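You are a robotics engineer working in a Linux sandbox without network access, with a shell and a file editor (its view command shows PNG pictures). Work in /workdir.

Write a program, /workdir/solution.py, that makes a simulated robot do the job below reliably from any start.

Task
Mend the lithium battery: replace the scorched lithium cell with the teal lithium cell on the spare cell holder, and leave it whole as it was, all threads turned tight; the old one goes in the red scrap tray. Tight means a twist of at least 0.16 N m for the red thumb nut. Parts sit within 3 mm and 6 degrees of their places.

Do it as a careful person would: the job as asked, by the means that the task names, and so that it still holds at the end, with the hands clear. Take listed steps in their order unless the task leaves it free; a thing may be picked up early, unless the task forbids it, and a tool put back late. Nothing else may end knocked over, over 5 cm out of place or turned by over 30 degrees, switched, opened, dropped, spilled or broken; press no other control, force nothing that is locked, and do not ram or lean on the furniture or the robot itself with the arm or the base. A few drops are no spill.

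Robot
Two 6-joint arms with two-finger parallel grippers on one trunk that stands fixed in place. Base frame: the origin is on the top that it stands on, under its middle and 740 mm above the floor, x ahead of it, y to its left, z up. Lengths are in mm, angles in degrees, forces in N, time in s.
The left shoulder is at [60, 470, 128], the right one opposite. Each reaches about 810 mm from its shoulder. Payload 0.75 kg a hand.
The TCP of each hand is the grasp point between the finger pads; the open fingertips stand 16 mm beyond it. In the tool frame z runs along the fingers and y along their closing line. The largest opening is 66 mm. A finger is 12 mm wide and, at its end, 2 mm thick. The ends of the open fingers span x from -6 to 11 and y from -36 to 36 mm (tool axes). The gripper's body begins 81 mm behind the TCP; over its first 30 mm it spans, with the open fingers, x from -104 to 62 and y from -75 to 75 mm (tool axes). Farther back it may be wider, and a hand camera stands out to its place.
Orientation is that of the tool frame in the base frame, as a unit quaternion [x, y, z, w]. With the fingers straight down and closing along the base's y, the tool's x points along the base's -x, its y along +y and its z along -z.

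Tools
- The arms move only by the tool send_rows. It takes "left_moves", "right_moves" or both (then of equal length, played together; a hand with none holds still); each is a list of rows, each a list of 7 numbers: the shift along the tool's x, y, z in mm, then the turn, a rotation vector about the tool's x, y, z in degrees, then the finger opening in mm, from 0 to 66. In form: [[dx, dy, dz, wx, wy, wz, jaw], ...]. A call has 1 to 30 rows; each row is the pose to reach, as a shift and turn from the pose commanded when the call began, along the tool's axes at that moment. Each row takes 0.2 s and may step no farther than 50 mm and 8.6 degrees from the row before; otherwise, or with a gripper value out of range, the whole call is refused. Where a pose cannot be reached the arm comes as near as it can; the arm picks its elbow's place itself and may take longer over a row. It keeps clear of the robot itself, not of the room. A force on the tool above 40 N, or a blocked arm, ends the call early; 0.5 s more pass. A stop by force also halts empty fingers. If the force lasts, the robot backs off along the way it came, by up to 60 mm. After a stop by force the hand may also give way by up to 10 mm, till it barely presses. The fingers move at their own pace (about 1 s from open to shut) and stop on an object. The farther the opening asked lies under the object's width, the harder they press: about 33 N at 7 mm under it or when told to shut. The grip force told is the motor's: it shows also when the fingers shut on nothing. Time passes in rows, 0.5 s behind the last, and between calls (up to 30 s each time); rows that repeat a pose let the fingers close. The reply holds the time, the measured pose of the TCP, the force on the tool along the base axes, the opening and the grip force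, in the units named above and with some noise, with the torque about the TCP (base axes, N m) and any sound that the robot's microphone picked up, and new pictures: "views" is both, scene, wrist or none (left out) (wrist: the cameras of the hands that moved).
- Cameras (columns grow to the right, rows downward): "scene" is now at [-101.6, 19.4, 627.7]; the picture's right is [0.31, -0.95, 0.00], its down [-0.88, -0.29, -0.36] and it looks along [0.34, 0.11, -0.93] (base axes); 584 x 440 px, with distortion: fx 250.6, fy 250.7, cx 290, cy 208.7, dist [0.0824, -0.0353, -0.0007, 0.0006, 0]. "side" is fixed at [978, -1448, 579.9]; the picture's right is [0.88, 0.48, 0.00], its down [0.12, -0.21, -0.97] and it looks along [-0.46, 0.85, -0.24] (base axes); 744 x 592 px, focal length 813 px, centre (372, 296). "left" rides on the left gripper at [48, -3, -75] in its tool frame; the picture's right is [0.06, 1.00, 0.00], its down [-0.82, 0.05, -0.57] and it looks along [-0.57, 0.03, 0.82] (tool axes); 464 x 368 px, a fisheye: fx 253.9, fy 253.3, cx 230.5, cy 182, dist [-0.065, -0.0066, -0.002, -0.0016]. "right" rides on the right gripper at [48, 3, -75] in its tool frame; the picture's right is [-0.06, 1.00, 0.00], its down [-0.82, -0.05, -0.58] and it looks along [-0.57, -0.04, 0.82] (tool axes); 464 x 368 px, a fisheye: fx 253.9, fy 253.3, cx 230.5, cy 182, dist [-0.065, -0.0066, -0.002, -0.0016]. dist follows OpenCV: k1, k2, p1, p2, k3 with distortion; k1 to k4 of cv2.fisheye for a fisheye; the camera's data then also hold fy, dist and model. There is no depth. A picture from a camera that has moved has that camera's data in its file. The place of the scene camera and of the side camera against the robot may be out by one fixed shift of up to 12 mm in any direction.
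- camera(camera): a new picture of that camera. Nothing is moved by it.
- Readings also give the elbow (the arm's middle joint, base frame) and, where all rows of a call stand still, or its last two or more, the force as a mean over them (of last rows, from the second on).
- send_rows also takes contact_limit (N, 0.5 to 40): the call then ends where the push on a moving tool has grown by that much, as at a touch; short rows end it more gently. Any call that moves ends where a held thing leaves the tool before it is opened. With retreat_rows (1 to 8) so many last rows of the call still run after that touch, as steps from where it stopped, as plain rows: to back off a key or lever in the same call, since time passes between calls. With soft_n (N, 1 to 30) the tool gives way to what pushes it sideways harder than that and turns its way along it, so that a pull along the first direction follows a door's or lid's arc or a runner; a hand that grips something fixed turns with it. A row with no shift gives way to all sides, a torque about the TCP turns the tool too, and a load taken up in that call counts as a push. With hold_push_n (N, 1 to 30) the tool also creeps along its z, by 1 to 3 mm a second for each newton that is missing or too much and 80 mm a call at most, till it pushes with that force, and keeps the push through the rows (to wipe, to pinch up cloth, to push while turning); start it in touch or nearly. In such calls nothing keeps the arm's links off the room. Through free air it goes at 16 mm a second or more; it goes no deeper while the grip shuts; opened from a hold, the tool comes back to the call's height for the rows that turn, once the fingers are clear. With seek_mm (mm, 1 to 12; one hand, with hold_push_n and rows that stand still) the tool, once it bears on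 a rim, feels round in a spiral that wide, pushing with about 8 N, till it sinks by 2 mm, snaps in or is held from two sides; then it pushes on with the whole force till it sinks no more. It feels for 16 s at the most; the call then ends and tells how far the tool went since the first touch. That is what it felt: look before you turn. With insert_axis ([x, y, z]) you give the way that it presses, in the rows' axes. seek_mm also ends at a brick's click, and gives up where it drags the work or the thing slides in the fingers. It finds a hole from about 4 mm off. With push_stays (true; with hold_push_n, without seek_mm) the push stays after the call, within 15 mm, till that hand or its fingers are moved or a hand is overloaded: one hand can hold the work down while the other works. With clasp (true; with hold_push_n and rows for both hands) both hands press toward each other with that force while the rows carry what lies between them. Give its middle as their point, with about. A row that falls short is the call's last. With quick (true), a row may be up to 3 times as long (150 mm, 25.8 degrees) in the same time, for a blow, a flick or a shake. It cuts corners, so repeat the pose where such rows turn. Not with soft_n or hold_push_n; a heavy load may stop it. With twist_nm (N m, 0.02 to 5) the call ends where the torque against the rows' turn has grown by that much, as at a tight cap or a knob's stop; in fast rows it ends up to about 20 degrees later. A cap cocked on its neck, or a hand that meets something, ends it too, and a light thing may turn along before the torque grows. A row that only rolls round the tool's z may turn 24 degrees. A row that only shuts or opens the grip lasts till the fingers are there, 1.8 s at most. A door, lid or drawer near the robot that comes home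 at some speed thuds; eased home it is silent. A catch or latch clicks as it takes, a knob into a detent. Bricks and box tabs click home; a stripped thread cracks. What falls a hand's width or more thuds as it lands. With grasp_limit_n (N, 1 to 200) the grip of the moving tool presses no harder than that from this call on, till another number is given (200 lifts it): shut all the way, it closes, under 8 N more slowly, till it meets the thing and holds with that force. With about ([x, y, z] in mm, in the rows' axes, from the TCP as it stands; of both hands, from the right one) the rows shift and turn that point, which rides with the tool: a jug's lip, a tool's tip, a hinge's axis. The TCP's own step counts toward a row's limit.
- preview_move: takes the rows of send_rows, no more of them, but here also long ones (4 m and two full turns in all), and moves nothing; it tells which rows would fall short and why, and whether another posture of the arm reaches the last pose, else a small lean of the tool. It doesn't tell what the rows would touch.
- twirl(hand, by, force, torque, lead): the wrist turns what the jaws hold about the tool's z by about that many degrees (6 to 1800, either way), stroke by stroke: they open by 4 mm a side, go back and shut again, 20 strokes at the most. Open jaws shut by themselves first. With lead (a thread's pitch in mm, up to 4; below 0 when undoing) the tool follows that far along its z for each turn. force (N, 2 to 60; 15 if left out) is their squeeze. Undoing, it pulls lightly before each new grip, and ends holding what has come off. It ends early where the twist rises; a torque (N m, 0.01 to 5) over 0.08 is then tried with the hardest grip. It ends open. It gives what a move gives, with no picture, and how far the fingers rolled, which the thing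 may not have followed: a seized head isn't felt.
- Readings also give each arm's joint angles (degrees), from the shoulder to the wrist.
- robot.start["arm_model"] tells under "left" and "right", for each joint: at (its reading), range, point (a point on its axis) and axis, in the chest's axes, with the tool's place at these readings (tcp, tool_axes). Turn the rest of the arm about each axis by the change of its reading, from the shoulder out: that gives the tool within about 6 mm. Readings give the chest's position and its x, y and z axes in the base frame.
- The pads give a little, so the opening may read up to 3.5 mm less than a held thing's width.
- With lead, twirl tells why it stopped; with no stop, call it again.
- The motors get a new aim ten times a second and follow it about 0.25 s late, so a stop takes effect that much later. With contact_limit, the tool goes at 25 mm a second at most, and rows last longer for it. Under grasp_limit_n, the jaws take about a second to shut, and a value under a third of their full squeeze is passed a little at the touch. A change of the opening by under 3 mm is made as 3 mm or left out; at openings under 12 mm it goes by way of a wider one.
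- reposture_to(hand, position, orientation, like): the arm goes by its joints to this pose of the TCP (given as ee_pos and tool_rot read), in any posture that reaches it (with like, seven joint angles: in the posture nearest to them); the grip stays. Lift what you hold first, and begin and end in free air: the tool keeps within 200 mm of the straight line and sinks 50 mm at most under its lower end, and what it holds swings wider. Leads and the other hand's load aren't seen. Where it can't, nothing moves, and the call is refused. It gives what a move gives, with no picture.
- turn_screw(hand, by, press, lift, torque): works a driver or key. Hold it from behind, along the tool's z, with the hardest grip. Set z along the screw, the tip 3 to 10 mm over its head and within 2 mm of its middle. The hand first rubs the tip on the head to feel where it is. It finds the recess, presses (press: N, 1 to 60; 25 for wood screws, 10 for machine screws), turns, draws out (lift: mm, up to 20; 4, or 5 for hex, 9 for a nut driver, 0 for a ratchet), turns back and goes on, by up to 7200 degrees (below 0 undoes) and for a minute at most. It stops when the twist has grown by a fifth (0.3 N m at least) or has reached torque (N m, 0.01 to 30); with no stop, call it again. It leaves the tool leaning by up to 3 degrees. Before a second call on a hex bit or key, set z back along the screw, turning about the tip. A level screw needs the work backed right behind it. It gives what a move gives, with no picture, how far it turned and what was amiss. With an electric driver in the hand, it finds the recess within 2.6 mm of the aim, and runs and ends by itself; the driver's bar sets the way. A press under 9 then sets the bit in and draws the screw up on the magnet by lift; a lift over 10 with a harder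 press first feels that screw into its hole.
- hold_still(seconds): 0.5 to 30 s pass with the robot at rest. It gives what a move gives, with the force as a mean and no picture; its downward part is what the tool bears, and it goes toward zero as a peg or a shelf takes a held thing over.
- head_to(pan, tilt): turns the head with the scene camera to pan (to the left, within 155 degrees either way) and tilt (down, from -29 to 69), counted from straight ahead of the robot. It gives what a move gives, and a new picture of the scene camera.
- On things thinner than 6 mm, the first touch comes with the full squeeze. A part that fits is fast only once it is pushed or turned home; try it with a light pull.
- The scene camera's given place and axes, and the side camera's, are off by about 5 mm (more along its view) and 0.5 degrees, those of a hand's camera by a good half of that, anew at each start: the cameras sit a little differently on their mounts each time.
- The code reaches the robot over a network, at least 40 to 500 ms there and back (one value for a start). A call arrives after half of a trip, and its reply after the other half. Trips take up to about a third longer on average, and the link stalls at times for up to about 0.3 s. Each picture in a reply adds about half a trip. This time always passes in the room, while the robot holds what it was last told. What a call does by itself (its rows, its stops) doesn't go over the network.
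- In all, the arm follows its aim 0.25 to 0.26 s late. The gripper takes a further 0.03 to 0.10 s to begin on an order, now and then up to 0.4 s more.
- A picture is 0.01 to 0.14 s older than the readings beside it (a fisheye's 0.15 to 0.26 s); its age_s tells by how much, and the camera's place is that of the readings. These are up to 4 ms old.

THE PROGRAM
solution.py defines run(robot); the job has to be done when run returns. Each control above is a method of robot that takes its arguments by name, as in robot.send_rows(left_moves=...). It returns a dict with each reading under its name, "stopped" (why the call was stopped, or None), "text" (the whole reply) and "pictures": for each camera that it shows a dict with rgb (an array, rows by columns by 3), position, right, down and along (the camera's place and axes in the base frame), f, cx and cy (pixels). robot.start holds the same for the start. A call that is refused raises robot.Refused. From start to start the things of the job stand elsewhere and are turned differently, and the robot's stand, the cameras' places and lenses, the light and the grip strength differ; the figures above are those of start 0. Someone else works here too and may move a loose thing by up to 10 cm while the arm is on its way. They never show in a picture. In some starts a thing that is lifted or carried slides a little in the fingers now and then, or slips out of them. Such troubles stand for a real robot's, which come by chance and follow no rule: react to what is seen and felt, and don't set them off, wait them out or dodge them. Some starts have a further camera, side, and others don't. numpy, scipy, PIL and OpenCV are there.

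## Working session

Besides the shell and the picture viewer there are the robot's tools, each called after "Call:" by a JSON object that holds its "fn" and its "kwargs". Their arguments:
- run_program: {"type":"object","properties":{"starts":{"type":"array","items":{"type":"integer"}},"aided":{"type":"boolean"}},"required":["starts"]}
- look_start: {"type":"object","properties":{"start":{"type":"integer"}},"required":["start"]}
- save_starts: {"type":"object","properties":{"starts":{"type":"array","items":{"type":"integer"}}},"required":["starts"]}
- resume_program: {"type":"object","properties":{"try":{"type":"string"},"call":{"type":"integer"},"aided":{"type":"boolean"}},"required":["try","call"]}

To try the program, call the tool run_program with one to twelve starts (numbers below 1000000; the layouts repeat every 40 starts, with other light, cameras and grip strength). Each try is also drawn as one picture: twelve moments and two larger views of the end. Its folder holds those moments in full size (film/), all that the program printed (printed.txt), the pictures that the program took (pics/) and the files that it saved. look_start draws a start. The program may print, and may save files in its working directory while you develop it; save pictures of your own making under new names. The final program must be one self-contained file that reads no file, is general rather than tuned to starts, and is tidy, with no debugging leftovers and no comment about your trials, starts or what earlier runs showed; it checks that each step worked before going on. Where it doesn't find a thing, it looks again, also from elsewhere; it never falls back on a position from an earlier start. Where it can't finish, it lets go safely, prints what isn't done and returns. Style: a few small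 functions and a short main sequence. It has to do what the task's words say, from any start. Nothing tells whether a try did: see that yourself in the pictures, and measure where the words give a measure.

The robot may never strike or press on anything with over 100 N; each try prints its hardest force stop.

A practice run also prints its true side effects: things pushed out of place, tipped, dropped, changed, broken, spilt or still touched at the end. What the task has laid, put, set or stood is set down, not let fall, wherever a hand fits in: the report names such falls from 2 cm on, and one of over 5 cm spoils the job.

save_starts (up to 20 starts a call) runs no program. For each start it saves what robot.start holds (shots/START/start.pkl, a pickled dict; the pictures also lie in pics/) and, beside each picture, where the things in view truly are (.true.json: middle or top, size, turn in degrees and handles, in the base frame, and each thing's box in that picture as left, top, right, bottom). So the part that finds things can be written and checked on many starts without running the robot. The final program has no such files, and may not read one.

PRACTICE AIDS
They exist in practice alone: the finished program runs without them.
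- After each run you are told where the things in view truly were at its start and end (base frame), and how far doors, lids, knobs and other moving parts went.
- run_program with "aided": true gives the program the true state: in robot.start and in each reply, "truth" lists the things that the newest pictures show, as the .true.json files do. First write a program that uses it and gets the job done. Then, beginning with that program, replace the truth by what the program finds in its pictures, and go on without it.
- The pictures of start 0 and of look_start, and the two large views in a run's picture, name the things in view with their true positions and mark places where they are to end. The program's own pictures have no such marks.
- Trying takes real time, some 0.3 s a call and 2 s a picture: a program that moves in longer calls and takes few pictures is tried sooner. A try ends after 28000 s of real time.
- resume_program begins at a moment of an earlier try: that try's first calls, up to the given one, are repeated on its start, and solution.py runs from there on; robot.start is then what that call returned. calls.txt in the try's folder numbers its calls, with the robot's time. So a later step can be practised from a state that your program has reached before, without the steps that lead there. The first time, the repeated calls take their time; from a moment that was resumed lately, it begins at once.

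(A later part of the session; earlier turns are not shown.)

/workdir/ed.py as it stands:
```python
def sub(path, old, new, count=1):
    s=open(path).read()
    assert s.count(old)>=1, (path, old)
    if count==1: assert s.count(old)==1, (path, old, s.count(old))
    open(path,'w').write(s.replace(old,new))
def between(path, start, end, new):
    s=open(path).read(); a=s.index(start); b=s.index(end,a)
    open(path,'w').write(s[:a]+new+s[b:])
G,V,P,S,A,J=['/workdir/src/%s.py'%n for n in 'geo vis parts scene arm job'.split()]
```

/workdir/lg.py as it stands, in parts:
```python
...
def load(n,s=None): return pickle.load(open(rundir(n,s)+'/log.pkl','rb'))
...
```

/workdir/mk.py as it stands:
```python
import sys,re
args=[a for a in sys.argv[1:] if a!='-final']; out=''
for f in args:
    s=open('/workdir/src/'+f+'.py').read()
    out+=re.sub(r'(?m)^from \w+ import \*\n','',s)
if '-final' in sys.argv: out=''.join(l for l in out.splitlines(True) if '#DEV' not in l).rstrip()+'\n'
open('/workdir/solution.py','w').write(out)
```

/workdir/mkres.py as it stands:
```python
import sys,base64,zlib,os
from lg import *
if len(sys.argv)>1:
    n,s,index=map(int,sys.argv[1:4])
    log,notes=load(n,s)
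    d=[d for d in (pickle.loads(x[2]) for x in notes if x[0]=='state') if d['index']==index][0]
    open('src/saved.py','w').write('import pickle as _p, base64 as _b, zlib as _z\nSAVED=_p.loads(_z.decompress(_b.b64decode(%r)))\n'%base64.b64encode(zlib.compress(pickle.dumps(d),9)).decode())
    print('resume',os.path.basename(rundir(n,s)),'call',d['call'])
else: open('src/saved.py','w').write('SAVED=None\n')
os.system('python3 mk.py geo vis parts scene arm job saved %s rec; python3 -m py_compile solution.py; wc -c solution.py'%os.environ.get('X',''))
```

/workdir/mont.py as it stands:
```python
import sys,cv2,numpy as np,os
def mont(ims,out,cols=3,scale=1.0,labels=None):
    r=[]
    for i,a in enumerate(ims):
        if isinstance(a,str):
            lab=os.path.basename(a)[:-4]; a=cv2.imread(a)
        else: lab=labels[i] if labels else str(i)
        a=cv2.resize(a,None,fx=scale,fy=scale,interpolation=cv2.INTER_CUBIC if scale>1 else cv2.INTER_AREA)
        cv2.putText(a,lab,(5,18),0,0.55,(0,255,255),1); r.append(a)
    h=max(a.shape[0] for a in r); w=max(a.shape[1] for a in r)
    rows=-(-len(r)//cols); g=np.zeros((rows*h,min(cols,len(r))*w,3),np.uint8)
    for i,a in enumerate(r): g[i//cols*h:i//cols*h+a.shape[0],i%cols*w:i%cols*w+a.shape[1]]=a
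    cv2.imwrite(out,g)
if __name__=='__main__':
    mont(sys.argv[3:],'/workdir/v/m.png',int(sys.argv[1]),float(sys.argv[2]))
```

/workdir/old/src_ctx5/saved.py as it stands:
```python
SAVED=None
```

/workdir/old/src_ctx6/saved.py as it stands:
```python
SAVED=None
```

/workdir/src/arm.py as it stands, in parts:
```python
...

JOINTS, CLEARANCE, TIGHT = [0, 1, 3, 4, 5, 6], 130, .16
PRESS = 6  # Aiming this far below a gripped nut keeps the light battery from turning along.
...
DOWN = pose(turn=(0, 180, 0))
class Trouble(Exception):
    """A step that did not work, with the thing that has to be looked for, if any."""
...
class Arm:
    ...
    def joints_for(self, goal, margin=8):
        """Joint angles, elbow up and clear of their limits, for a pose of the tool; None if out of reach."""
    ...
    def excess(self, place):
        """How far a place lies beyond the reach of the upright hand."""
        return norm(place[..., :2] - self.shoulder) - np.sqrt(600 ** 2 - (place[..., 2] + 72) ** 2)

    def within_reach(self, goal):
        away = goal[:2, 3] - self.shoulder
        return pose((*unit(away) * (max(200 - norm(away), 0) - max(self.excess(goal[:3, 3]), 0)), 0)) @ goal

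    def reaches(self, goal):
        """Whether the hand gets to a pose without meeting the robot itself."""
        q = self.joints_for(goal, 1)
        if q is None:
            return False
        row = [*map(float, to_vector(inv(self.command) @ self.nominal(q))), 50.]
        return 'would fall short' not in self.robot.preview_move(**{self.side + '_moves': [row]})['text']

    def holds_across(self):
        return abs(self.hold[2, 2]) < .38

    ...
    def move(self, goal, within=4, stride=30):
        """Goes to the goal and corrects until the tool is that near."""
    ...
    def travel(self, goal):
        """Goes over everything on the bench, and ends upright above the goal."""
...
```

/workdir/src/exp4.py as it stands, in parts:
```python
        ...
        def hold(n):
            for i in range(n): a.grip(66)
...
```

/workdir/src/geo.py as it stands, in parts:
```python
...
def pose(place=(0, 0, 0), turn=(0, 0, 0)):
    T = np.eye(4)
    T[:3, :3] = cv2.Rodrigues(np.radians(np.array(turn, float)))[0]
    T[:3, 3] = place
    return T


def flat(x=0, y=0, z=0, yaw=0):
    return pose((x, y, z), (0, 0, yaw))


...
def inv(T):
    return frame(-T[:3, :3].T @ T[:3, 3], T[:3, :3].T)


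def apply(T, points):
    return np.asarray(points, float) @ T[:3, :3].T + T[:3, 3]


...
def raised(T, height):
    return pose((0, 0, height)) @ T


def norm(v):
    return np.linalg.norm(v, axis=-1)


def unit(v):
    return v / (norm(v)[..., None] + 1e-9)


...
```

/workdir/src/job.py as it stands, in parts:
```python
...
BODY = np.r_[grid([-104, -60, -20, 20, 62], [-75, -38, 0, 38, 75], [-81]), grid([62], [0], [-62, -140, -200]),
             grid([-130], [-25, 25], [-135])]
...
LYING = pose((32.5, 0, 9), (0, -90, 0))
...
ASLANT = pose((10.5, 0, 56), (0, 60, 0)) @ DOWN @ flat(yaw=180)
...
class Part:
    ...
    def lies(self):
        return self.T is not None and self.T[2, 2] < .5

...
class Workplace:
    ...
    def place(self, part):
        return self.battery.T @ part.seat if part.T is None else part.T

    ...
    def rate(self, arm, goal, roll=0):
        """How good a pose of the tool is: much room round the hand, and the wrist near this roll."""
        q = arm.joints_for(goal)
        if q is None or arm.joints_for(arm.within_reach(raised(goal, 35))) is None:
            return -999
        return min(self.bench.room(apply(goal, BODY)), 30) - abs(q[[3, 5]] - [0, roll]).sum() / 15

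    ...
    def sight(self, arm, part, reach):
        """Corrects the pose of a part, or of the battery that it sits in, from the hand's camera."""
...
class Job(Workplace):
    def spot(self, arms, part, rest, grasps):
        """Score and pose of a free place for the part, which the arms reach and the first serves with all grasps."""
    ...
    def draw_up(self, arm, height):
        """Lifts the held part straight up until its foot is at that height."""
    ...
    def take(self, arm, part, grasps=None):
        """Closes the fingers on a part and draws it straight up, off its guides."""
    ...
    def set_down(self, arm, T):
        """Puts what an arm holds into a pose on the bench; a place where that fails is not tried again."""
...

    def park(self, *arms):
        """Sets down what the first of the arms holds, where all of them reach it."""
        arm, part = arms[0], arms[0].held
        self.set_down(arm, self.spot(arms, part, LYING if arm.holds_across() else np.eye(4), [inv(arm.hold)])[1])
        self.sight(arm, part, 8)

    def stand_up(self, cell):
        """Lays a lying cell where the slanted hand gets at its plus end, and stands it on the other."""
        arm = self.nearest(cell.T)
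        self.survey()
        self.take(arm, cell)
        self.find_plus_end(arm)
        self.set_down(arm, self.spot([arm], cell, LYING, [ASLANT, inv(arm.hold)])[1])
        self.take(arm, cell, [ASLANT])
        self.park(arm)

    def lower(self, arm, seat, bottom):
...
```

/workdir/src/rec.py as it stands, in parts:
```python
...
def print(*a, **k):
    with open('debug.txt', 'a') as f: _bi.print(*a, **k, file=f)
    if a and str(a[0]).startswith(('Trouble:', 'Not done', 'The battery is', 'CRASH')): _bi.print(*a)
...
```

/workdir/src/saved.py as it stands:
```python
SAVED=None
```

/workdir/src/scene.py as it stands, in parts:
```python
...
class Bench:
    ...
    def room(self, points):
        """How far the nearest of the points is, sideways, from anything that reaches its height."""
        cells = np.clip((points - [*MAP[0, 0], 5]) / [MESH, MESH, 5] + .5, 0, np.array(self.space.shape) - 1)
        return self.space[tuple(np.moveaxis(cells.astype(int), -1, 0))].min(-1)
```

```bash
cd /workdir; head -8 runs/051_start50/printed.txt | cut -c1-300; grep -n "within_reach\|holds_across" src/{arm,job}.py | cut -c1-150; grep -n "def approach" -A22 src/job.py
```

```text
limits [[-175.0, 175.0], [-104.0, 70.0], [2.0, 178.0], [-55.0, 55.0], [15.0, 126.0], [-175.0, 175.0]]
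    50 110 0 -150 [ 50. -33. 165.   0.  49. 150.] right hand would fall short: row 1 (row 1: the arm would meet the robot's body; short by 91.0 mm and 33.0 degrees; no clear posture reaches the last pose from here)
50 110    0 xxxxxxxxxxx.
    50 110 15 -150 [ 28. -46. 171.  16.  47. 118.] right hand would fall short: row 1 (row 1: the arm would meet the robot's body; short by 93.0 mm and 34.0 degrees; no clear posture reaches the last pose from here)
50 110   15 xxxxxxxxxxx.
    50 110 30 -150 [-15. -46. 176.  36.  59.  64.] right hand would fall short: row 1 (row 1: the arm would meet the robot's body; short by 95.0 mm and 35.0 degrees; no clear posture reaches the last pose from here)
50 110   30 xxxxxxxxxxx.
    50 110 45 -150 [-50. -20. 177.  38.  62.  20.] right hand would fall short: row 1 (row 1: the arm would meet the robot's body; short by 96.0 mm and 36.0 degrees; no clear posture reaches the last pose from here)
src/arm.py:90:    def within_reach(self, goal):
src/arm.py:102:    def holds_across(self):
src/arm.py:218:            return self.within_reach(flat(*T[:2, 3], height, yaw) @ DOWN)
src/job.py:91:        if q is None or arm.joints_for(arm.within_reach(raised(goal, 35))) is None:
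src/job.py:98:        return max(options, key=lambda option: self.rate(arm, arm.within_reach(raised(option, height) @ DOWN)))
src/job.py:102:        eye = arm.within_reach(flat(*T[:2, 3], height, yaw_of(T)) @ pose((48 - back, 0, 0))) @ pose((-48, 0, 0))
src/job.py:305:        arm.move(arm.within_reach(goal(32, lean)), 2.5)
src/job.py:318:        arm.step(arm.within_reach(raised(start, height - foot)), 6)
src/job.py:353:        arm.step(arm.within_reach(raised(arm.T, 32)), 10)
src/job.py:371:        self.set_down(arm, self.spot(arms, part, LYING if arm.holds_across() else np.eye(4), [inv(arm.hold)])[1])
src/job.py:422:            return arm.within_reach(self.battery.T @ pose(aside) @ over @ inv(arm.hold))
src/job.py:540:            rests = [raised(LYING, 4)] if arm.holds_across() else slanted
src/job.py:581:                arm.step(arm.within_reach(raised(arm.T, 45)), 10)
293:    def approach(self, arm, part, grasps):
294-        """Brings the open fingers round a part; gives the lean that kept the hand clear of the robot itself."""
295-        def goal(above=0, lean=0):
296-            return raised(self.place(part), above) @ grasp @ pose(turn=(0, lean, 0))
297-
298-        places = [self.place(part)] + [self.battery.T @ part.seat] * (part in self.layers)
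299-        grasp, arm.jaw = max(grasps, key=lambda grasp: sum(self.rate(arm, T @ grasp) for T in places)), 66
300-        self.travel(arm, goal() @ pose((25, 0, 0)))
301-        self.sight(arm, part, 25)
302-        lean = next((lean for lean in (0, 15, -15) if part.T is None or arm.reaches(goal(-5, lean))), 0)
303-        if lean: print('   lean', lean)  #DEV
304-        arm.jaw = part.opening
305-        arm.move(arm.within_reach(goal(32, lean)), 2.5)
306-        self.sight(arm, part, 5)
307-        arm.move(goal(14, lean), 1.5, 12)
308-        arm.move(goal(0, lean), 1.5, 8)
309-        return lean
310-
311-    def draw_up(self, arm, height):
312-        """Lifts the held part straight up until its foot is at that height."""
313-        start, foot = arm.T, (arm.T @ arm.hold)[2, 3]
314-        if arm.held is self.hood and 50 < foot < 70:
315-            # The board can cling to the hood's sleeves; it comes loose slowly and has to do so on the posts.
```

```bash
cd /workdir; cat > t61.py <<'EOF'
from ed import *
sub(A, """    def within_reach(self, goal):
        away = goal[:2, 3] - self.shoulder
        return pose((*unit(away) * (max(200 - norm(away), 0) - max(self.excess(goal[:3, 3]), 0)), 0)) @ goal
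""", """    def within_reach(self, goal, nearest=0):
        \"\"\"The pose nearest to the goal that is within reach, and no nearer than that to the shoulder.\"\"\"
        away = goal[:2, 3] - self.shoulder
        return pose((*unit(away) * (max(nearest - norm(away), 0) - max(self.excess(goal[:3, 3]), 0)), 0)) @ goal
""")
sub(A, """    def holds_across(self):
        return abs(self.hold[2, 2]) < .38

""", "")
sub(A, "JOINTS, CLEARANCE, TIGHT = [0, 1, 3, 4, 5, 6], 130, .16", "JOINTS, CLEARANCE, FOLDED, TIGHT = [0, 1, 3, 4, 5, 6], 130, 200, .16")
sub(A, "return self.within_reach(flat(*T[:2, 3], height, yaw) @ DOWN)", "return self.within_reach(flat(*T[:2, 3], height, yaw) @ DOWN, FOLDED)")
sub(J, "arm.joints_for(arm.within_reach(raised(goal, 35))) is None", "arm.joints_for(arm.within_reach(raised(goal, 35), FOLDED)) is None")
sub(J, "arm.within_reach(raised(option, height) @ DOWN)))", "arm.within_reach(raised(option, height) @ DOWN, FOLDED)))")
sub(J, "@ pose((48 - back, 0, 0))) @ pose((-48, 0, 0))", "@ pose((48 - back, 0, 0)), FOLDED) @ pose((-48, 0, 0))")
between(J, "    def approach(self, arm, part, grasps):", "    def draw_up(", '''    def hover(self, arm, part, grasps):
        """Goes over a part; gives the best grasp, leaning as much as it takes to miss the robot itself, and that lean."""
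        places, arm.jaw = [self.place(part)] + [self.battery.T @ part.seat] * (part in self.layers), 66
        for grasp in sorted(grasps, key=lambda grasp: -sum(self.rate(arm, T @ grasp) for T in places))[:2]:
            self.travel(arm, self.place(part) @ grasp @ pose((25, 0, 0)))
            self.sight(arm, part, 25)
            for lean in (0, 15, -15, 32, -32):
                leaning = grasp @ pose((-lean / 6, 0, 0), (0, lean, 0))
                body = apply(self.place(part) @ leaning, BODY)
                clear = not lean or self.bench.room(body) > 0 and body[:, 2].min() > 10
                if lean: print('   lean', lean, self.bench.room(body), body[:, 2].min())  #DEV
                if part.T is None or clear and arm.reaches(raised(part.T, -5) @ leaning):
                    return leaning, lean
        raise Trouble('the %s is out of reach' % part.name)

    def approach(self, arm, part, grasps):
        """Brings the open fingers round a part; gives the lean of the hand."""
        def goal(above):
            return raised(self.place(part), above) @ grasp

        grasp, lean = self.hover(arm, part, grasps)
        arm.jaw = part.opening
        arm.move(arm.within_reach(goal(32)), 2.5)
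        self.sight(arm, part, 5)
        arm.move(goal(14), 1.5, 12)
        arm.move(goal(0), 1.5, 8)
        return lean

''')
sub(J, """    def park(self, *arms):
        \"\"\"Sets down what the first of the arms holds, where all of them reach it.\"\"\"
        arm, part = arms[0], arms[0].held
        self.set_down(arm, self.spot(arms, part, LYING if arm.holds_across() else np.eye(4), [inv(arm.hold)])[1])
""", """    def park(self, *arms, upright=False):
        \"\"\"Sets down what the first of the arms holds, where all of them reach it.\"\"\"
        arm, part = arms[0], arms[0].held
        rest = LYING if part.lies() and not upright else np.eye(4)
        self.set_down(arm, self.spot(arms, part, rest, [inv(arm.hold)])[1])
""")
sub(J, """        self.take(arm, cell, [ASLANT])
        self.park(arm)
""", """        self.take(arm, cell, [ASLANT])
        self.park(arm, upright=True)
""")
sub(J, "if arm.holds_across() else slanted", "if self.old.lies() else slanted")
EOF
python3 t61.py; python3 mkres.py
```

```text
72488 solution.py
```

Call:
{"fn": "run_program", "kwargs": {"starts": [1010]}}

```text
start 1010: the program ran to its end; ended at 1217 s after 509 calls; force stops 0; side effects: none; picture: runs/052_start1010/film.png
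truly, at the start (base frame, mm): battery base middle [240.0, -50.0, 52.0], turned -57.0 degrees; teal lithium cell middle [223.0, -24.0, 41.0], turned -57.0 degrees; teal lithium cell middle [235.0, -42.0, 41.0], turned -57.0 degrees; teal lithium cell middle [223.0, -314.0, 9.0], turned 178.0 degrees; teal lithium cell middle [258.0, -77.0, 41.0], turned -57.0 degrees; grey battery hood middle [240.0, -50.0, 78.0], turned -57.0 degrees; red thumb nut middle [207.0, 0.0, 102.0], turned -57.0 degrees; red thumb nut middle [273.0, -101.0, 102.0], turned -57.0 degrees; scorched lithium cell middle [246.0, -59.0, 41.0], turned -57.0 degrees; red scrap tray top [191.0, 199.0, 4.0], turned -109.0 degrees; battery leaflet middle [445.0, -133.0, 133.0], turned -93.0 degrees; spare cell holder middle [220.0, -241.0, 11.0], turned -91.0 degrees; red scrap tray middle [191.0, 199.0, 14.0], turned -109.0 degrees; yellow polishing cloth middle [373.0, 310.0, 18.0], its own corners [[447.0, 290.0, 1.0], [462.0, 374.0, 7.0], [289.0, 288.0, 1.0], [364.0, 185.0, 1.0]], 29% lying open
truly, at the end (base frame, mm): battery base middle [230.0, -45.0, 52.0], turned -62.0 degrees; teal lithium cell middle [215.0, -17.0, 41.0], turned -61.0 degrees; teal lithium cell middle [225.0, -36.0, 41.0], turned -62.0 degrees; teal lithium cell middle [235.0, -54.0, 41.0], turned -139.0 degrees; teal lithium cell middle [245.0, -73.0, 41.0], turned -62.0 degrees; grey battery hood middle [230.0, -44.0, 78.0], turned -62.0 degrees; red thumb nut middle [202.0, 8.0, 102.0], turned -80.0 degrees; red thumb nut middle [259.0, -98.0, 102.0], turned -54.0 degrees; scorched lithium cell middle [202.0, 203.0, 13.0], turned -18.0 degrees; red scrap tray top [191.0, 199.0, 4.0], turned -109.0 degrees;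 yellow polishing cloth middle [373.0, 310.0, 18.0], its own corners [[447.0, 290.0, 1.0], [462.0, 374.0, 7.0], [289.0, 288.0, 1.0], [364.0, 185.0, 1.0]], 29% lying open; spare cell holder middle [220.0, -241.0, 11.0], turned -91.0 degrees; red scrap tray middle [191.0, 199.0, 14.0], turned -109.0 degrees; battery leaflet middle [445.0, -133.0, 133.0], turned -93.0 degrees
The battery is mended.
```

```bash
cd /workdir; sed -n '/== 8 /,/== 9 /p' runs/052_start1010/debug.txt | cut -c1-170 | head -60
```

```text
== 8 fit the spare cell call 211 t=568
   sight spare cell 25 spare cell [ 0.5 -0.6 -0.  -0.3] 0.82
   sight spare cell 5 spare cell [ 1.3 -0.3 -0.  -0.1] 0.73
   hold spare cell [ 0.7  0.4  0.2 -0.   0.4 -0.1] z 7.8 0.57 16.8 px 2.1 
   redness 0.10
   spot spare cell right [ 304 -396    0] 140 31.1876 12.9
   hold spare cell [ 0.4 -0.1  0.4 -0.1  1.   0. ] z 7.4 0.62 16.8 px 1.0 
   sight spare cell 25 spare cell [ 1.2  1.9 -0.  -0. ] 0.99
   sight spare cell 5 spare cell [ 0.1 -0.8  0.  -0. ] 0.93
   hold spare cell [ 0.9  0.4  0.2  0.2 -0.6 -0. ] z 36.6 0.77 16.8 px 1.4 
   spot spare cell right [ 316 -360    0] 300 26.362799 14.2
   hold spare cell [-1.8  0.1 -0.5  0.3  0.8  0. ] z 38.4 0.92 16.8 px 2.6 
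   sight spare cell 8 spare cell [-0.9  1.4  1.4  0. ] 0.89
   sight spare cell 25 spare cell [-0.1 -1.7 -0.1 -0. ] 0.69
   sight spare cell 5 spare cell [ 0.8 -0.9 -1.1  0. ] 0.60
   hold spare cell [ 0.6 -0.2 -0.8  0.8  0.6 -0. ] z 54.6 0.66 17.0 px 5.7 
   sight battery 25 battery [0.3 0.2 0.  0. ] 0.84
   sight battery 6 battery [ 0.1  0.3  0.  -0.1] 0.88
   hold spare cell [-0.8 -0.2  0.6 -0.3  0.1 -0. ] z 54.0 0.85 16.8 px 1.3 
   gate 73 [0.2 0. ] [-0.4  0.6 -0.1] at 63.7 
   gate 24 [-0.   0.5] [-0.4 -0.2  0.1] at 14.0 
   gate 16 [-0.4 -0.2] [-0.  -0.4  0. ] at 7.6 
   hold spare cell [-0.6  0.   0.2 -0.1  0.4 -0. ] z 53.8 0.71 16.8 px 0.9 
   sight spare cell 6 battery [ 0.4 -0.2 -0.  -0.1] 0.82
   seat spare cell [ 0.1 -0.  -0.5 -0.1  0.5  0. ] 0.78 
== 9 fit the spacer call 289 t=725
```

View /workdir/runs/052_start1010/film.png

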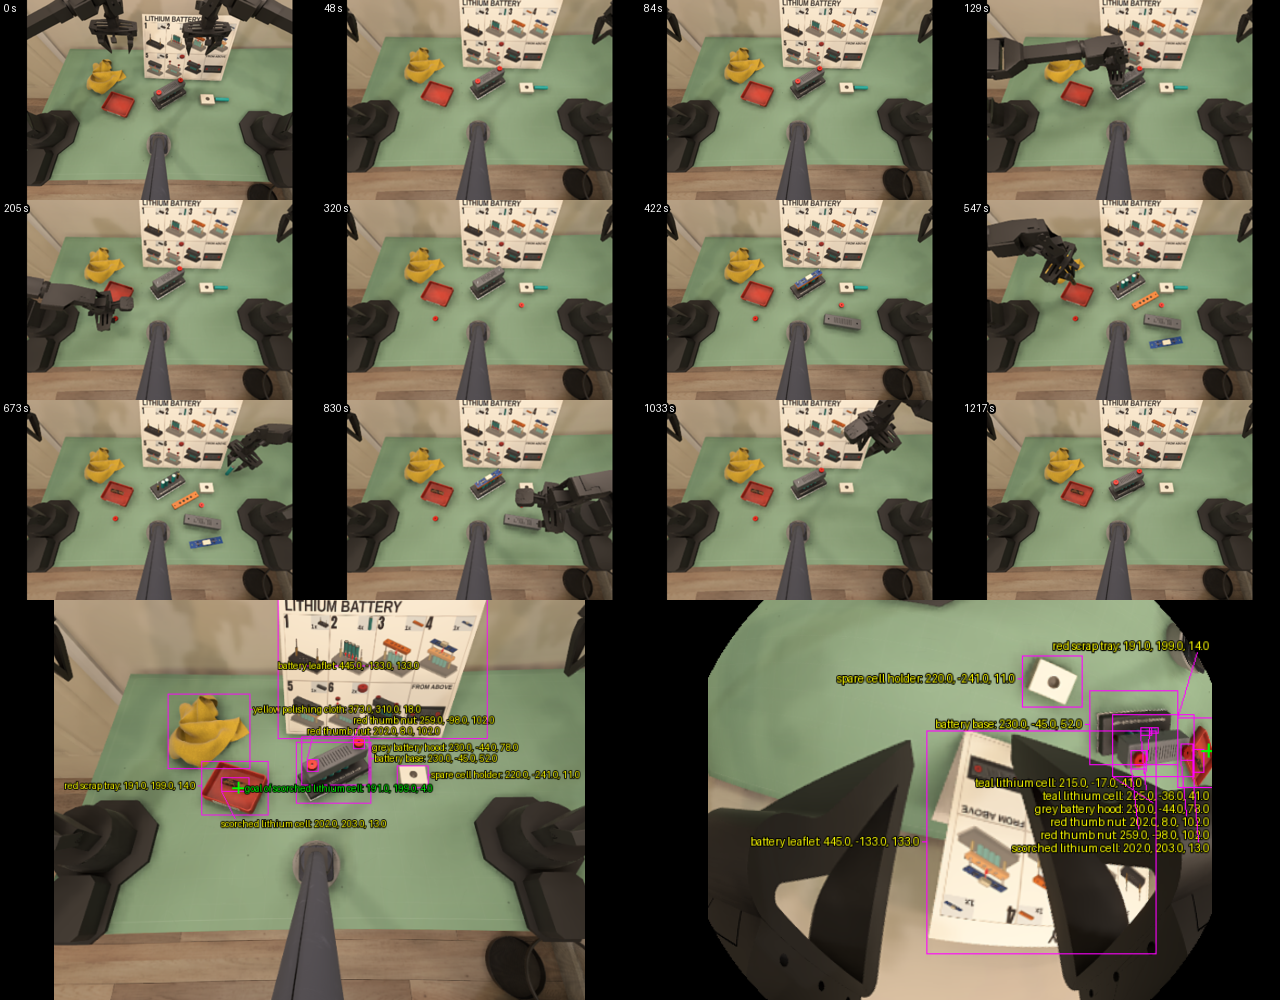

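```bash
cd /workdir; ls runs/050_start1010/pics | grep png | sed -n '/^21/,$p' | tr '\n' ' '; python3 - <<'EOF'
from PIL import Image
d='runs/050_start1010/pics/'
ims=[Image.open(d+n+'.png').convert('RGB').resize((464,368)) for n in ('215_scene','217_right','220_right','225_scene','227_right','232_right')]
W=Image.new('RGB',(464*3,368*2))
for i,im in enumerate(ims): W.paste(im,(464*(i%3),368*(i//3)))
W.save('v/m.png')
EOF
```

```text
212_right.png 217_right.png 222_right.png 225_right.png 227_scene.png 229_left.png 231_left.png 239_left.png 243_left.png 246_left.png 253_left.png 255_scene.png 257_right.png 260_right.png 265_scene.png 267_right.png 269_scene.png 272_right.png 277_right.png 284_scene.png 287_right.png 292_right.png 299_scene.png 301_right.png 306_right.png 313_scene.png 316_right.png 321_right.png Traceback (most recent call last):
  File "<stdin>", line 3, in <module>
    fp = builtins.open(filename, "rb")
FileNotFoundError: [Errno 2] No such file or directory: 'runs/050_start1010/pics/215_scene.png'
```

View /workdir/v/m.png

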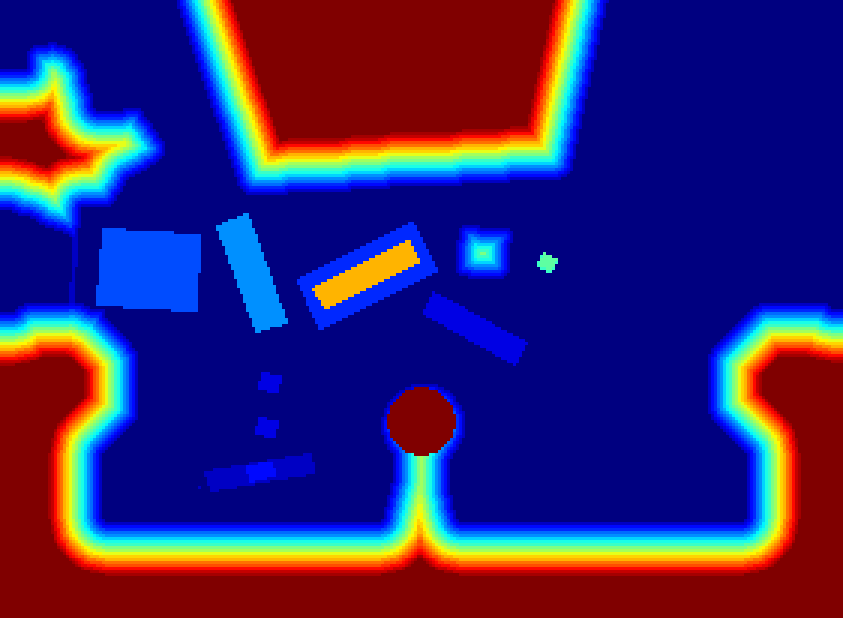

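```bash
cd /workdir; python3 - <<'EOF'
from PIL import Image
d='runs/050_start1010/pics/'
ims=[Image.open(d+n+'.png').convert('RGB').resize((464,368)) for n in ('255_scene','257_right','260_right','265_scene','267_right','272_right')]
W=Image.new('RGB',(464*3,368*2))
for i,im in enumerate(ims): W.paste(im,(464*(i%3),368*(i//3)))
W.save('v/m.png')
EOF
```

```text
(no output)
```

View /workdir/v/m.png

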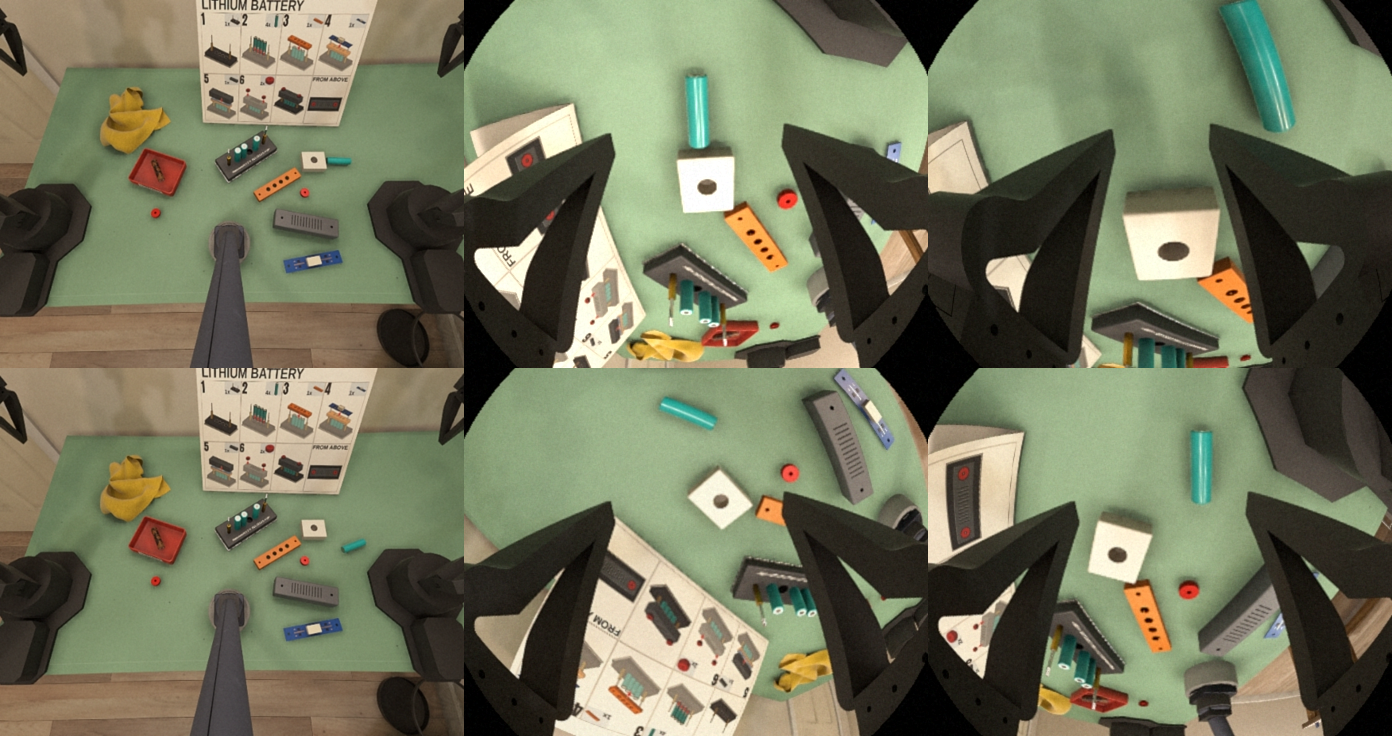

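```bash
cd /workdir; python3 mkres.py 52 1010 8; cat >> src/saved.py <<'EOF'
SAVED['call'] = 224
for _a in SAVED['arms']:
    for _k in ('q', 'T', 'command', 'width'): _a.pop(_k, None)
EOF
python3 mk.py geo vis parts scene arm job saved rec; python3 -m py_compile solution.py
```

```text
660171 solution.py
resume 052_start1010 call 211
```

Call:
{"fn": "resume_program", "kwargs": {"try": "050_start1010", "call": 224}}

```text
start 1010: the program ran to its end; ended at 1424 s after 389 calls; force stops 1, the hardest at 43 N; side effects: none; picture: runs/053_start1010/film.png
truly, at the start (base frame, mm): battery base middle [240.0, -50.0, 52.0], turned -57.0 degrees; teal lithium cell middle [223.0, -24.0, 41.0], turned -57.0 degrees; teal lithium cell middle [235.0, -42.0, 41.0], turned -57.0 degrees; teal lithium cell middle [223.0, -314.0, 9.0], turned 178.0 degrees; teal lithium cell middle [258.0, -77.0, 41.0], turned -57.0 degrees; grey battery hood middle [240.0, -50.0, 78.0], turned -57.0 degrees; red thumb nut middle [207.0, 0.0, 102.0], turned -57.0 degrees; red thumb nut middle [273.0, -101.0, 102.0], turned -57.0 degrees; scorched lithium cell middle [246.0, -59.0, 41.0], turned -57.0 degrees; red scrap tray top [191.0, 199.0, 4.0], turned -109.0 degrees; battery leaflet middle [445.0, -133.0, 133.0], turned -93.0 degrees; spare cell holder middle [220.0, -241.0, 11.0], turned -91.0 degrees; red scrap tray middle [191.0, 199.0, 14.0], turned -109.0 degrees; yellow polishing cloth middle [373.0, 310.0, 18.0], its own corners [[447.0, 290.0, 1.0], [462.0, 374.0, 7.0], [289.0, 288.0, 1.0], [364.0, 185.0, 1.0]], 29% lying open
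truly, at the end (base frame, mm): battery base middle [229.0, -41.0, 52.0], turned -63.0 degrees; teal lithium cell middle [214.0, -13.0, 41.0], turned -62.0 degrees; teal lithium cell middle [224.0, -32.0, 41.0], turned -63.0 degrees; teal lithium cell middle [233.0, -51.0, 41.0], turned 12.0 degrees; teal lithium cell middle [244.0, -70.0, 41.0], turned -63.0 degrees; grey battery hood middle [229.0, -41.0, 78.0], turned -63.0 degrees; red thumb nut middle [202.0, 12.0, 102.0], turned -113.0 degrees; red thumb nut middle [257.0, -95.0, 102.0], turned -131.0 degrees; scorched lithium cell middle [197.0, 203.0, 13.0], turned 117.0 degrees; red scrap tray top [191.0, 199.0, 4.0], turned -109.0 degrees; spare cell holder middle [236.0, -242.0, 11.0], turned -94.0 degrees; yellow polishing cloth middle [373.0, 310.0, 18.0], its own corners [[447.0, 290.0, 1.0], [462.0, 374.0, 7.0], [289.0, 288.0, 1.0], [364.0, 185.0, 1.0]], 29% lying open; red scrap tray middle [191.0, 199.0, 14.0], turned -109.0 degrees; battery leaflet middle [445.0, -133.0, 133.0], turned -93.0 degrees
Trouble: the spare cell is not where it was
Trouble: the spare cell has to be taken again with the hand upright
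Trouble: the spare cell has slipped out of the fingers
Trouble: the right hand does not get to [ 188. -209.   32.]
The battery is mended.
```

```bash
cd /workdir; sed -n '1,/== 9 /p' runs/053_start1010/debug.txt | cut -c1-190 | head -100
```

```text
   sight spare cell 25 spare cell [-2.3  9.9  0.   0. ] 0.09
Trouble: the spare cell is not where it was
   at call 227 t=605
scene spare cell [(0.94, array([ 168., -340.,    0.])), (0.92, array([ 164.9, -321.5,    9. ]))]
   confirm spare cell [(0.9, 0.37, array([ 170.3, -324.7,   -0.1])), (0.88, 0.99, array([ 167.1, -310.8,    9. ])), (0.3, 0.34, array([ 183.6, -358.9,   -0. ]))] 
   sight spare cell 25 spare cell [-0.1 -0.2  0.   0.1] 0.85
   lean 15 4.0 69.32281455030517
   lean -15 -5.6 61.84062374511872
   lean 32 -8.0 31.580295619969984
   lean -32 -4.0 37.723990890792464
   sight spare cell 25 spare cell [ 0.4 -0.   0.  -0. ] 0.89
   lean 15 -4.0 69.32281713364017
   lean -15 8.0 61.840626328453716
   sight spare cell 5 spare cell [ 0.5 -1.   0.  -0.3] 0.74
   hold spare cell [ 2.7 -0.1 -0.5 -0.1 -1.6  0. ] z 0.4 0.60 16.8 px 5.0 
Trouble: the spare cell has to be taken again with the hand upright
   at call 253 t=652
   spot spare cell right [ 292 -360    0] 220 26.362799 14.7
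   slid 0.46 0.49 [-2.4 -0.3  0.5 -0.3  2.   0. ]
   hold spare cell [-1.3 -0.2 -0.4 -0.2  1.3  0. ] z 1.5 0.46 16.8 px 4.9 
   sight spare cell 8 spare cell [3.  2.1 0.  0.1] 0.59
   sight spare cell 25 spare cell [-1.7  0.4  0.   0.4] 0.82
   sight spare cell 5 spare cell [ 1.1 -0.5  0.  -0.1] 0.84
   hold spare cell [ 1.6  0.3 -0.7 -0.2 -0.2 -0. ] z 7.1 0.66 16.8 px 2.1 
   redness -0.02
   spot spare cell right [ 136 -252    0] 0 14.3876 -0.1
   slid 0.07 0.10 [-13.    0.    1.2   0.    0.6   0. ]
   hold spare cell [-0.6 -0.7 -1.4 -0.2  0.2  0.1] z 7.6 0.07 16.8 px 6.0 
   STOP stopped in row 5 (right hand): the held thing left the tool; the commanded pose is now the measured one []
Trouble: the spare cell has slipped out of the fingers
   at call 286 t=721
scene spare cell [(0.86, array([ 212.9, -187.1,    9. ])), (0.65, array([ 172., -208.,    0.]))]
   confirm spare cell [(0.8, 0.43, array([ 181.4, -225.8,   -0. ])), (0.82, 0.94, array([ 205.7, -174.5,    9. ])), (0.3, 0.42, array([ 181.4, -225.8,   -0. ]))] 
   sight spare cell 25 spare cell [ 1.7 -1.7  0.  -1.5] 0.68
   sight spare cell 5 spare cell [ 0.  -0.4  0.   1. ] 0.47
   STOP stopped in row 4 (right hand): the force on the tool passed its limit at 43 N (the readings are from after the stop); th []
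Trouble: the right hand does not get to [ 188. -209.   32.]
   at call 303 t=760
   sight spare cell 25 spare cell [  9.9  -6.3  -0.  -13.9] 0.78
   sight spare cell 5 spare cell [ 1.2 -0.8 -0.  -0.3] 0.65
   hold spare cell [-0.1 -0.5 -1.  -0.9 -0.2 -0. ] z 10.8 0.72 17.0 px 3.8 
   redness 0.12
   spot spare cell right [ 304 -396    0] 140 28.775198 12.9
   hold spare cell [-0.   0.3  0.6  0.5  1.3  0. ] z 10.8 0.71 16.8 px 1.7 
   sight spare cell 25 spare cell [ 2.7  4.1 -0.   0.8] 0.95
   sight spare cell 5 spare cell [-0.4 -0.5  0.  -0.1] 0.90
   hold spare cell [ 1.2 -0.2  0.4  0.1 -0.3  0. ] z 36.5 0.89 16.8 px 2.0 
   spot spare cell right [ 316 -360    0] 300 26.362799 14.2
   hold spare cell [-1.8  0.1 -0.6  0.3  0.9  0. ] z 38.4 0.93 16.8 px 2.7 
   sight spare cell 8 spare cell [0.4 0.5 1.2 0. ] 0.83
   sight spare cell 25 spare cell [ 0.1 -1.6 -0.2 -0. ] 0.71
   sight spare cell 5 spare cell [ 0.3 -0.9 -0.9  0. ] 0.56
   hold spare cell [ 0.6 -0.  -1.   0.4  0.6 -0. ] z 54.5 0.76 16.8 px 3.5 
   sight battery 25 battery [ 0.5  0.1  0.  -0.3] 0.91
   sight battery 6 battery [ 0.4  0.1 -0.  -0. ] 0.85
   hold spare cell [-1.4 -0.   0.7 -0.   0.8 -0. ] z 53.7 0.79 16.8 px 2.2 
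   gate 73 [-0.1  0.5] [-0.8  1.2 -0.1] at 65.0 
   gate 24 [0.1 0.1] [-0.5 -0.2 -0.1] at 15.9 
   gate 16 [-0.5 -0.2] [-0.4 -0.2 -0.1] at 7.4 
   hold spare cell [-0.2  0.1  0.5  0.  -0.   0. ] z 53.3 0.67 16.8 px 0.6 
   sight spare cell 6 battery [ 0.6  0.1 -0.  -0.1] 0.81
   seat spare cell [ 0.   0.2 -0.4 -0.1  0.4  0. ] 0.76 
== 9 fit the spacer call 383 t=918
```

```bash
cd /workdir; cat show.py | head -40; python3 - <<'EOF'
from lg import *
log,notes=load(53,1010)
for i,(n,k,r) in enumerate(log):
    if 48<=i<=80 and 'right_ee_pos' in r: print(i+224,n,r['right_ee_pos'],r['right_tool_rot'],r['right_width'],r['right_wrist_force'],list(r['pictures']),r['stopped'] and r['stopped'][:50])
EOF
```

```text
import sys
from lg import *
from vis import *
from parts import *
n,s=int(sys.argv[1]),int(sys.argv[2]); tags=sys.argv[3].split(','); sel=eval('np.s_[%s]'%sys.argv[4]) if len(sys.argv)>4 else np.s_[:]
cols=int(sys.argv[5]) if len(sys.argv)>5 else 4; sc=float(sys.argv[6]) if len(sys.argv)>6 else 1
log,notes=load(n,s); V=[v for v in views(n,None,s) if any(v.tag.startswith(t) for t in tags)][sel]; ims=[]
for v in V:
    for x in notes:
        if x[1]==v.i and x[0]=='fit': v.settle(x[2],x[4],0,0,x[7])
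        if x[1]==v.i and x[0]=='hold': v.fit(x[2],x[4],v.tool,0,0,[1]*6,x[5])
    ims.append(dots(v,2))
import os
if os.path.exists('v/m.png'): os.remove('v/m.png')
mont(ims,'v/m.png',cols,sc/2,['%d %s'%(v.i,v.tag) for v in V])
272 send_rows [281.2, -370.8, 49.1] [-0.324, 0.946, -0.015, -0.015] 35.8 [2.5, 1.4, 3.3] ['right'] None
273 send_rows [281.8, -371.2, 29.8] [-0.325, 0.945, -0.014, -0.02] 35.8 [1.6, 0.3, 1.2] [] None
274 send_rows [281.2, -371.1, 15.7] [-0.326, 0.945, -0.014, -0.019] 36.0 [-3.9, -1.4, -0.8] [] None
275 send_rows [281.7, -371.0, 15.7] [-0.326, 0.945, -0.013, -0.017] 16.8 [2.9, 0.2, -0.2] [] None
276 send_rows [280.8, -372.0, 39.3] [-0.325, 0.946, -0.014, -0.018] 16.8 [-2.6, -0.5, -4.9] [] None
277 send_rows [280.6, -372.1, 39.5] [-0.325, 0.945, -0.013, -0.019] 16.8 [-4.0, -1.6, -2.7] ['right'] None
278 send_rows [282.6, -372.5, 178.7] [-0.317, 0.948, -0.019, -0.018] 16.8 [-0.9, -0.4, -3.0] [] None
279 send_rows [182.0, -294.2, 178.4] [0.935, -0.352, 0.016, 0.028] 16.8 [-4.7, -8.6, -4.7] [] None
280 send_rows [144.8, -263.4, 177.9] [0.999, -0.029, 0.011, 0.033] 16.8 [-0.4, -0.8, -5.6] [] None
281 send_rows [147.9, -259.6, 45.0] [1.0, -0.024, 0.014, 0.007] 16.8 [-0.2, -4.1, 22.8] [] None
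282 send_rows [145.7, -259.7, 38.5] [1.0, -0.019, 0.009, 0.011] 16.8 [4.2, 2.8, 23.5] [] None
283 send_rows [143.2, -260.2, 35.6] [1.0, -0.018, 0.005, 0.014] 16.8 [2.5, 4.3, 18.1] [] None
284 send_rows [142.4, -261.2, 35.1] [1.0, -0.019, 0.006, 0.015] 16.8 [6.1, 12.4, 22.1] [] None
285 send_rows [142.3, -261.7, 34.8] [1.0, -0.019, 0.006, 0.016] 16.8 [4.7, 10.5, 21.4] ['right'] None
286 send_rows [138.3, -272.7, 15.2] [0.999, -0.02, -0.006, 0.038] 0.0 [-2.5, -0.4, 3.0] [] stopped in row 5 (right hand): the held thing left
287 send_rows [138.0, -279.7, 15.8] [0.998, -0.024, -0.005, 0.052] 14.5 [-0.5, -11.0, 21.5] [] None
288 send_rows [129.9, -289.3, 48.3] [0.997, -0.025, -0.021, 0.077] 18.0 [2.4, 3.8, -3.1] [] None
289 send_rows [127.6, -290.4, 140.0] [0.999, -0.027, 0.003, 0.034] 18.0 [-0.2, -0.2, -5.1] [] None
290 send_rows [197.0, -336.4, 247.5] [-0.654, 0.756, -0.013, -0.031] 18.0 [-5.5, -4.9, -9.4] [] None
291 send_rows [231.9, -381.3, 322.7] [-0.139, 0.99, -0.02, -0.023] 18.0 [2.2, 1.6, -2.7] [] None
292 head_to [232.0, -381.5, 322.8] [-0.138, 0.99, -0.018, -0.024] 18.0 [4.0, 4.1, 0.9] ['scene'] None
293 send_rows [209.8, -215.1, 226.2] [-0.618, 0.786, -0.024, -0.014] 65.8 [-2.3, -6.3, -5.6] [] None
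294 send_rows [209.9, -215.0, 226.4] [-0.618, 0.786, -0.024, -0.014] 65.8 [-2.1, -6.1, -5.7] ['right'] None
295 send_rows [231.0, -383.6, 328.0] [-0.138, 0.99, -0.016, -0.012] 65.8 [-2.7, -0.1, -4.8] [] None
296 head_to [231.0, -383.5, 328.1] [-0.138, 0.99, -0.016, -0.012] 65.8 [-0.3, -0.1, -1.0] ['scene'] None
297 send_rows [174.4, -239.7, 146.8] [-0.473, 0.88, -0.029, -0.007] 65.8 [0.8, 1.5, 1.6] [] None
298 send_rows [174.4, -239.7, 146.8] [-0.473, 0.88, -0.029, -0.007] 65.8 [1.1, 0.7, 0.2] ['right'] None
300 send_rows [187.7, -220.7, 47.8] [-0.467, 0.884, -0.02, -0.009] 35.8 [0.4, 2.9, 0.7] [] None
301 send_rows [187.7, -220.7, 47.7] [-0.467, 0.884, -0.02, -0.009] 35.8 [1.1, 2.6, 0.8] ['right'] None
302 send_rows [189.5, -219.1, 36.4] [-0.472, 0.881, -0.019, -0.004] 35.8 [0.8, 2.6, 18.6] [] None
303 send_rows [189.7, -218.7, 36.5] [-0.473, 0.881, -0.02, 0.001] 35.5 [-1.5, -4.4, 0.3] [] stopped in row 4 (right hand): the force on the to
304 send_rows [188.7, -217.9, 36.6] [-0.473, 0.881, -0.017, -0.001] 53.5 [-1.8, -1.6, 2.5] [] None
```

```bash
cd /workdir; python3 - <<'EOF'
from lg import *
import cv2, numpy as np
log,notes=load(53,1010)
ims=[]
for c,cam in ((272,'right'),(277,'right'),(285,'right'),(292,'scene'),(298,'right'),(301,'right')):
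    im=log[c-224][2]['pictures'][cam]['rgb']
    if im.ndim<3: im=cv2.imdecode(im,1)
    ims.append(cv2.resize(im,(464,368))[:,:,::-1])
cv2.imwrite('v/m.png',np.vstack([np.hstack(ims[:3]),np.hstack(ims[3:])]))
EOF
```

```text
(no output)
```

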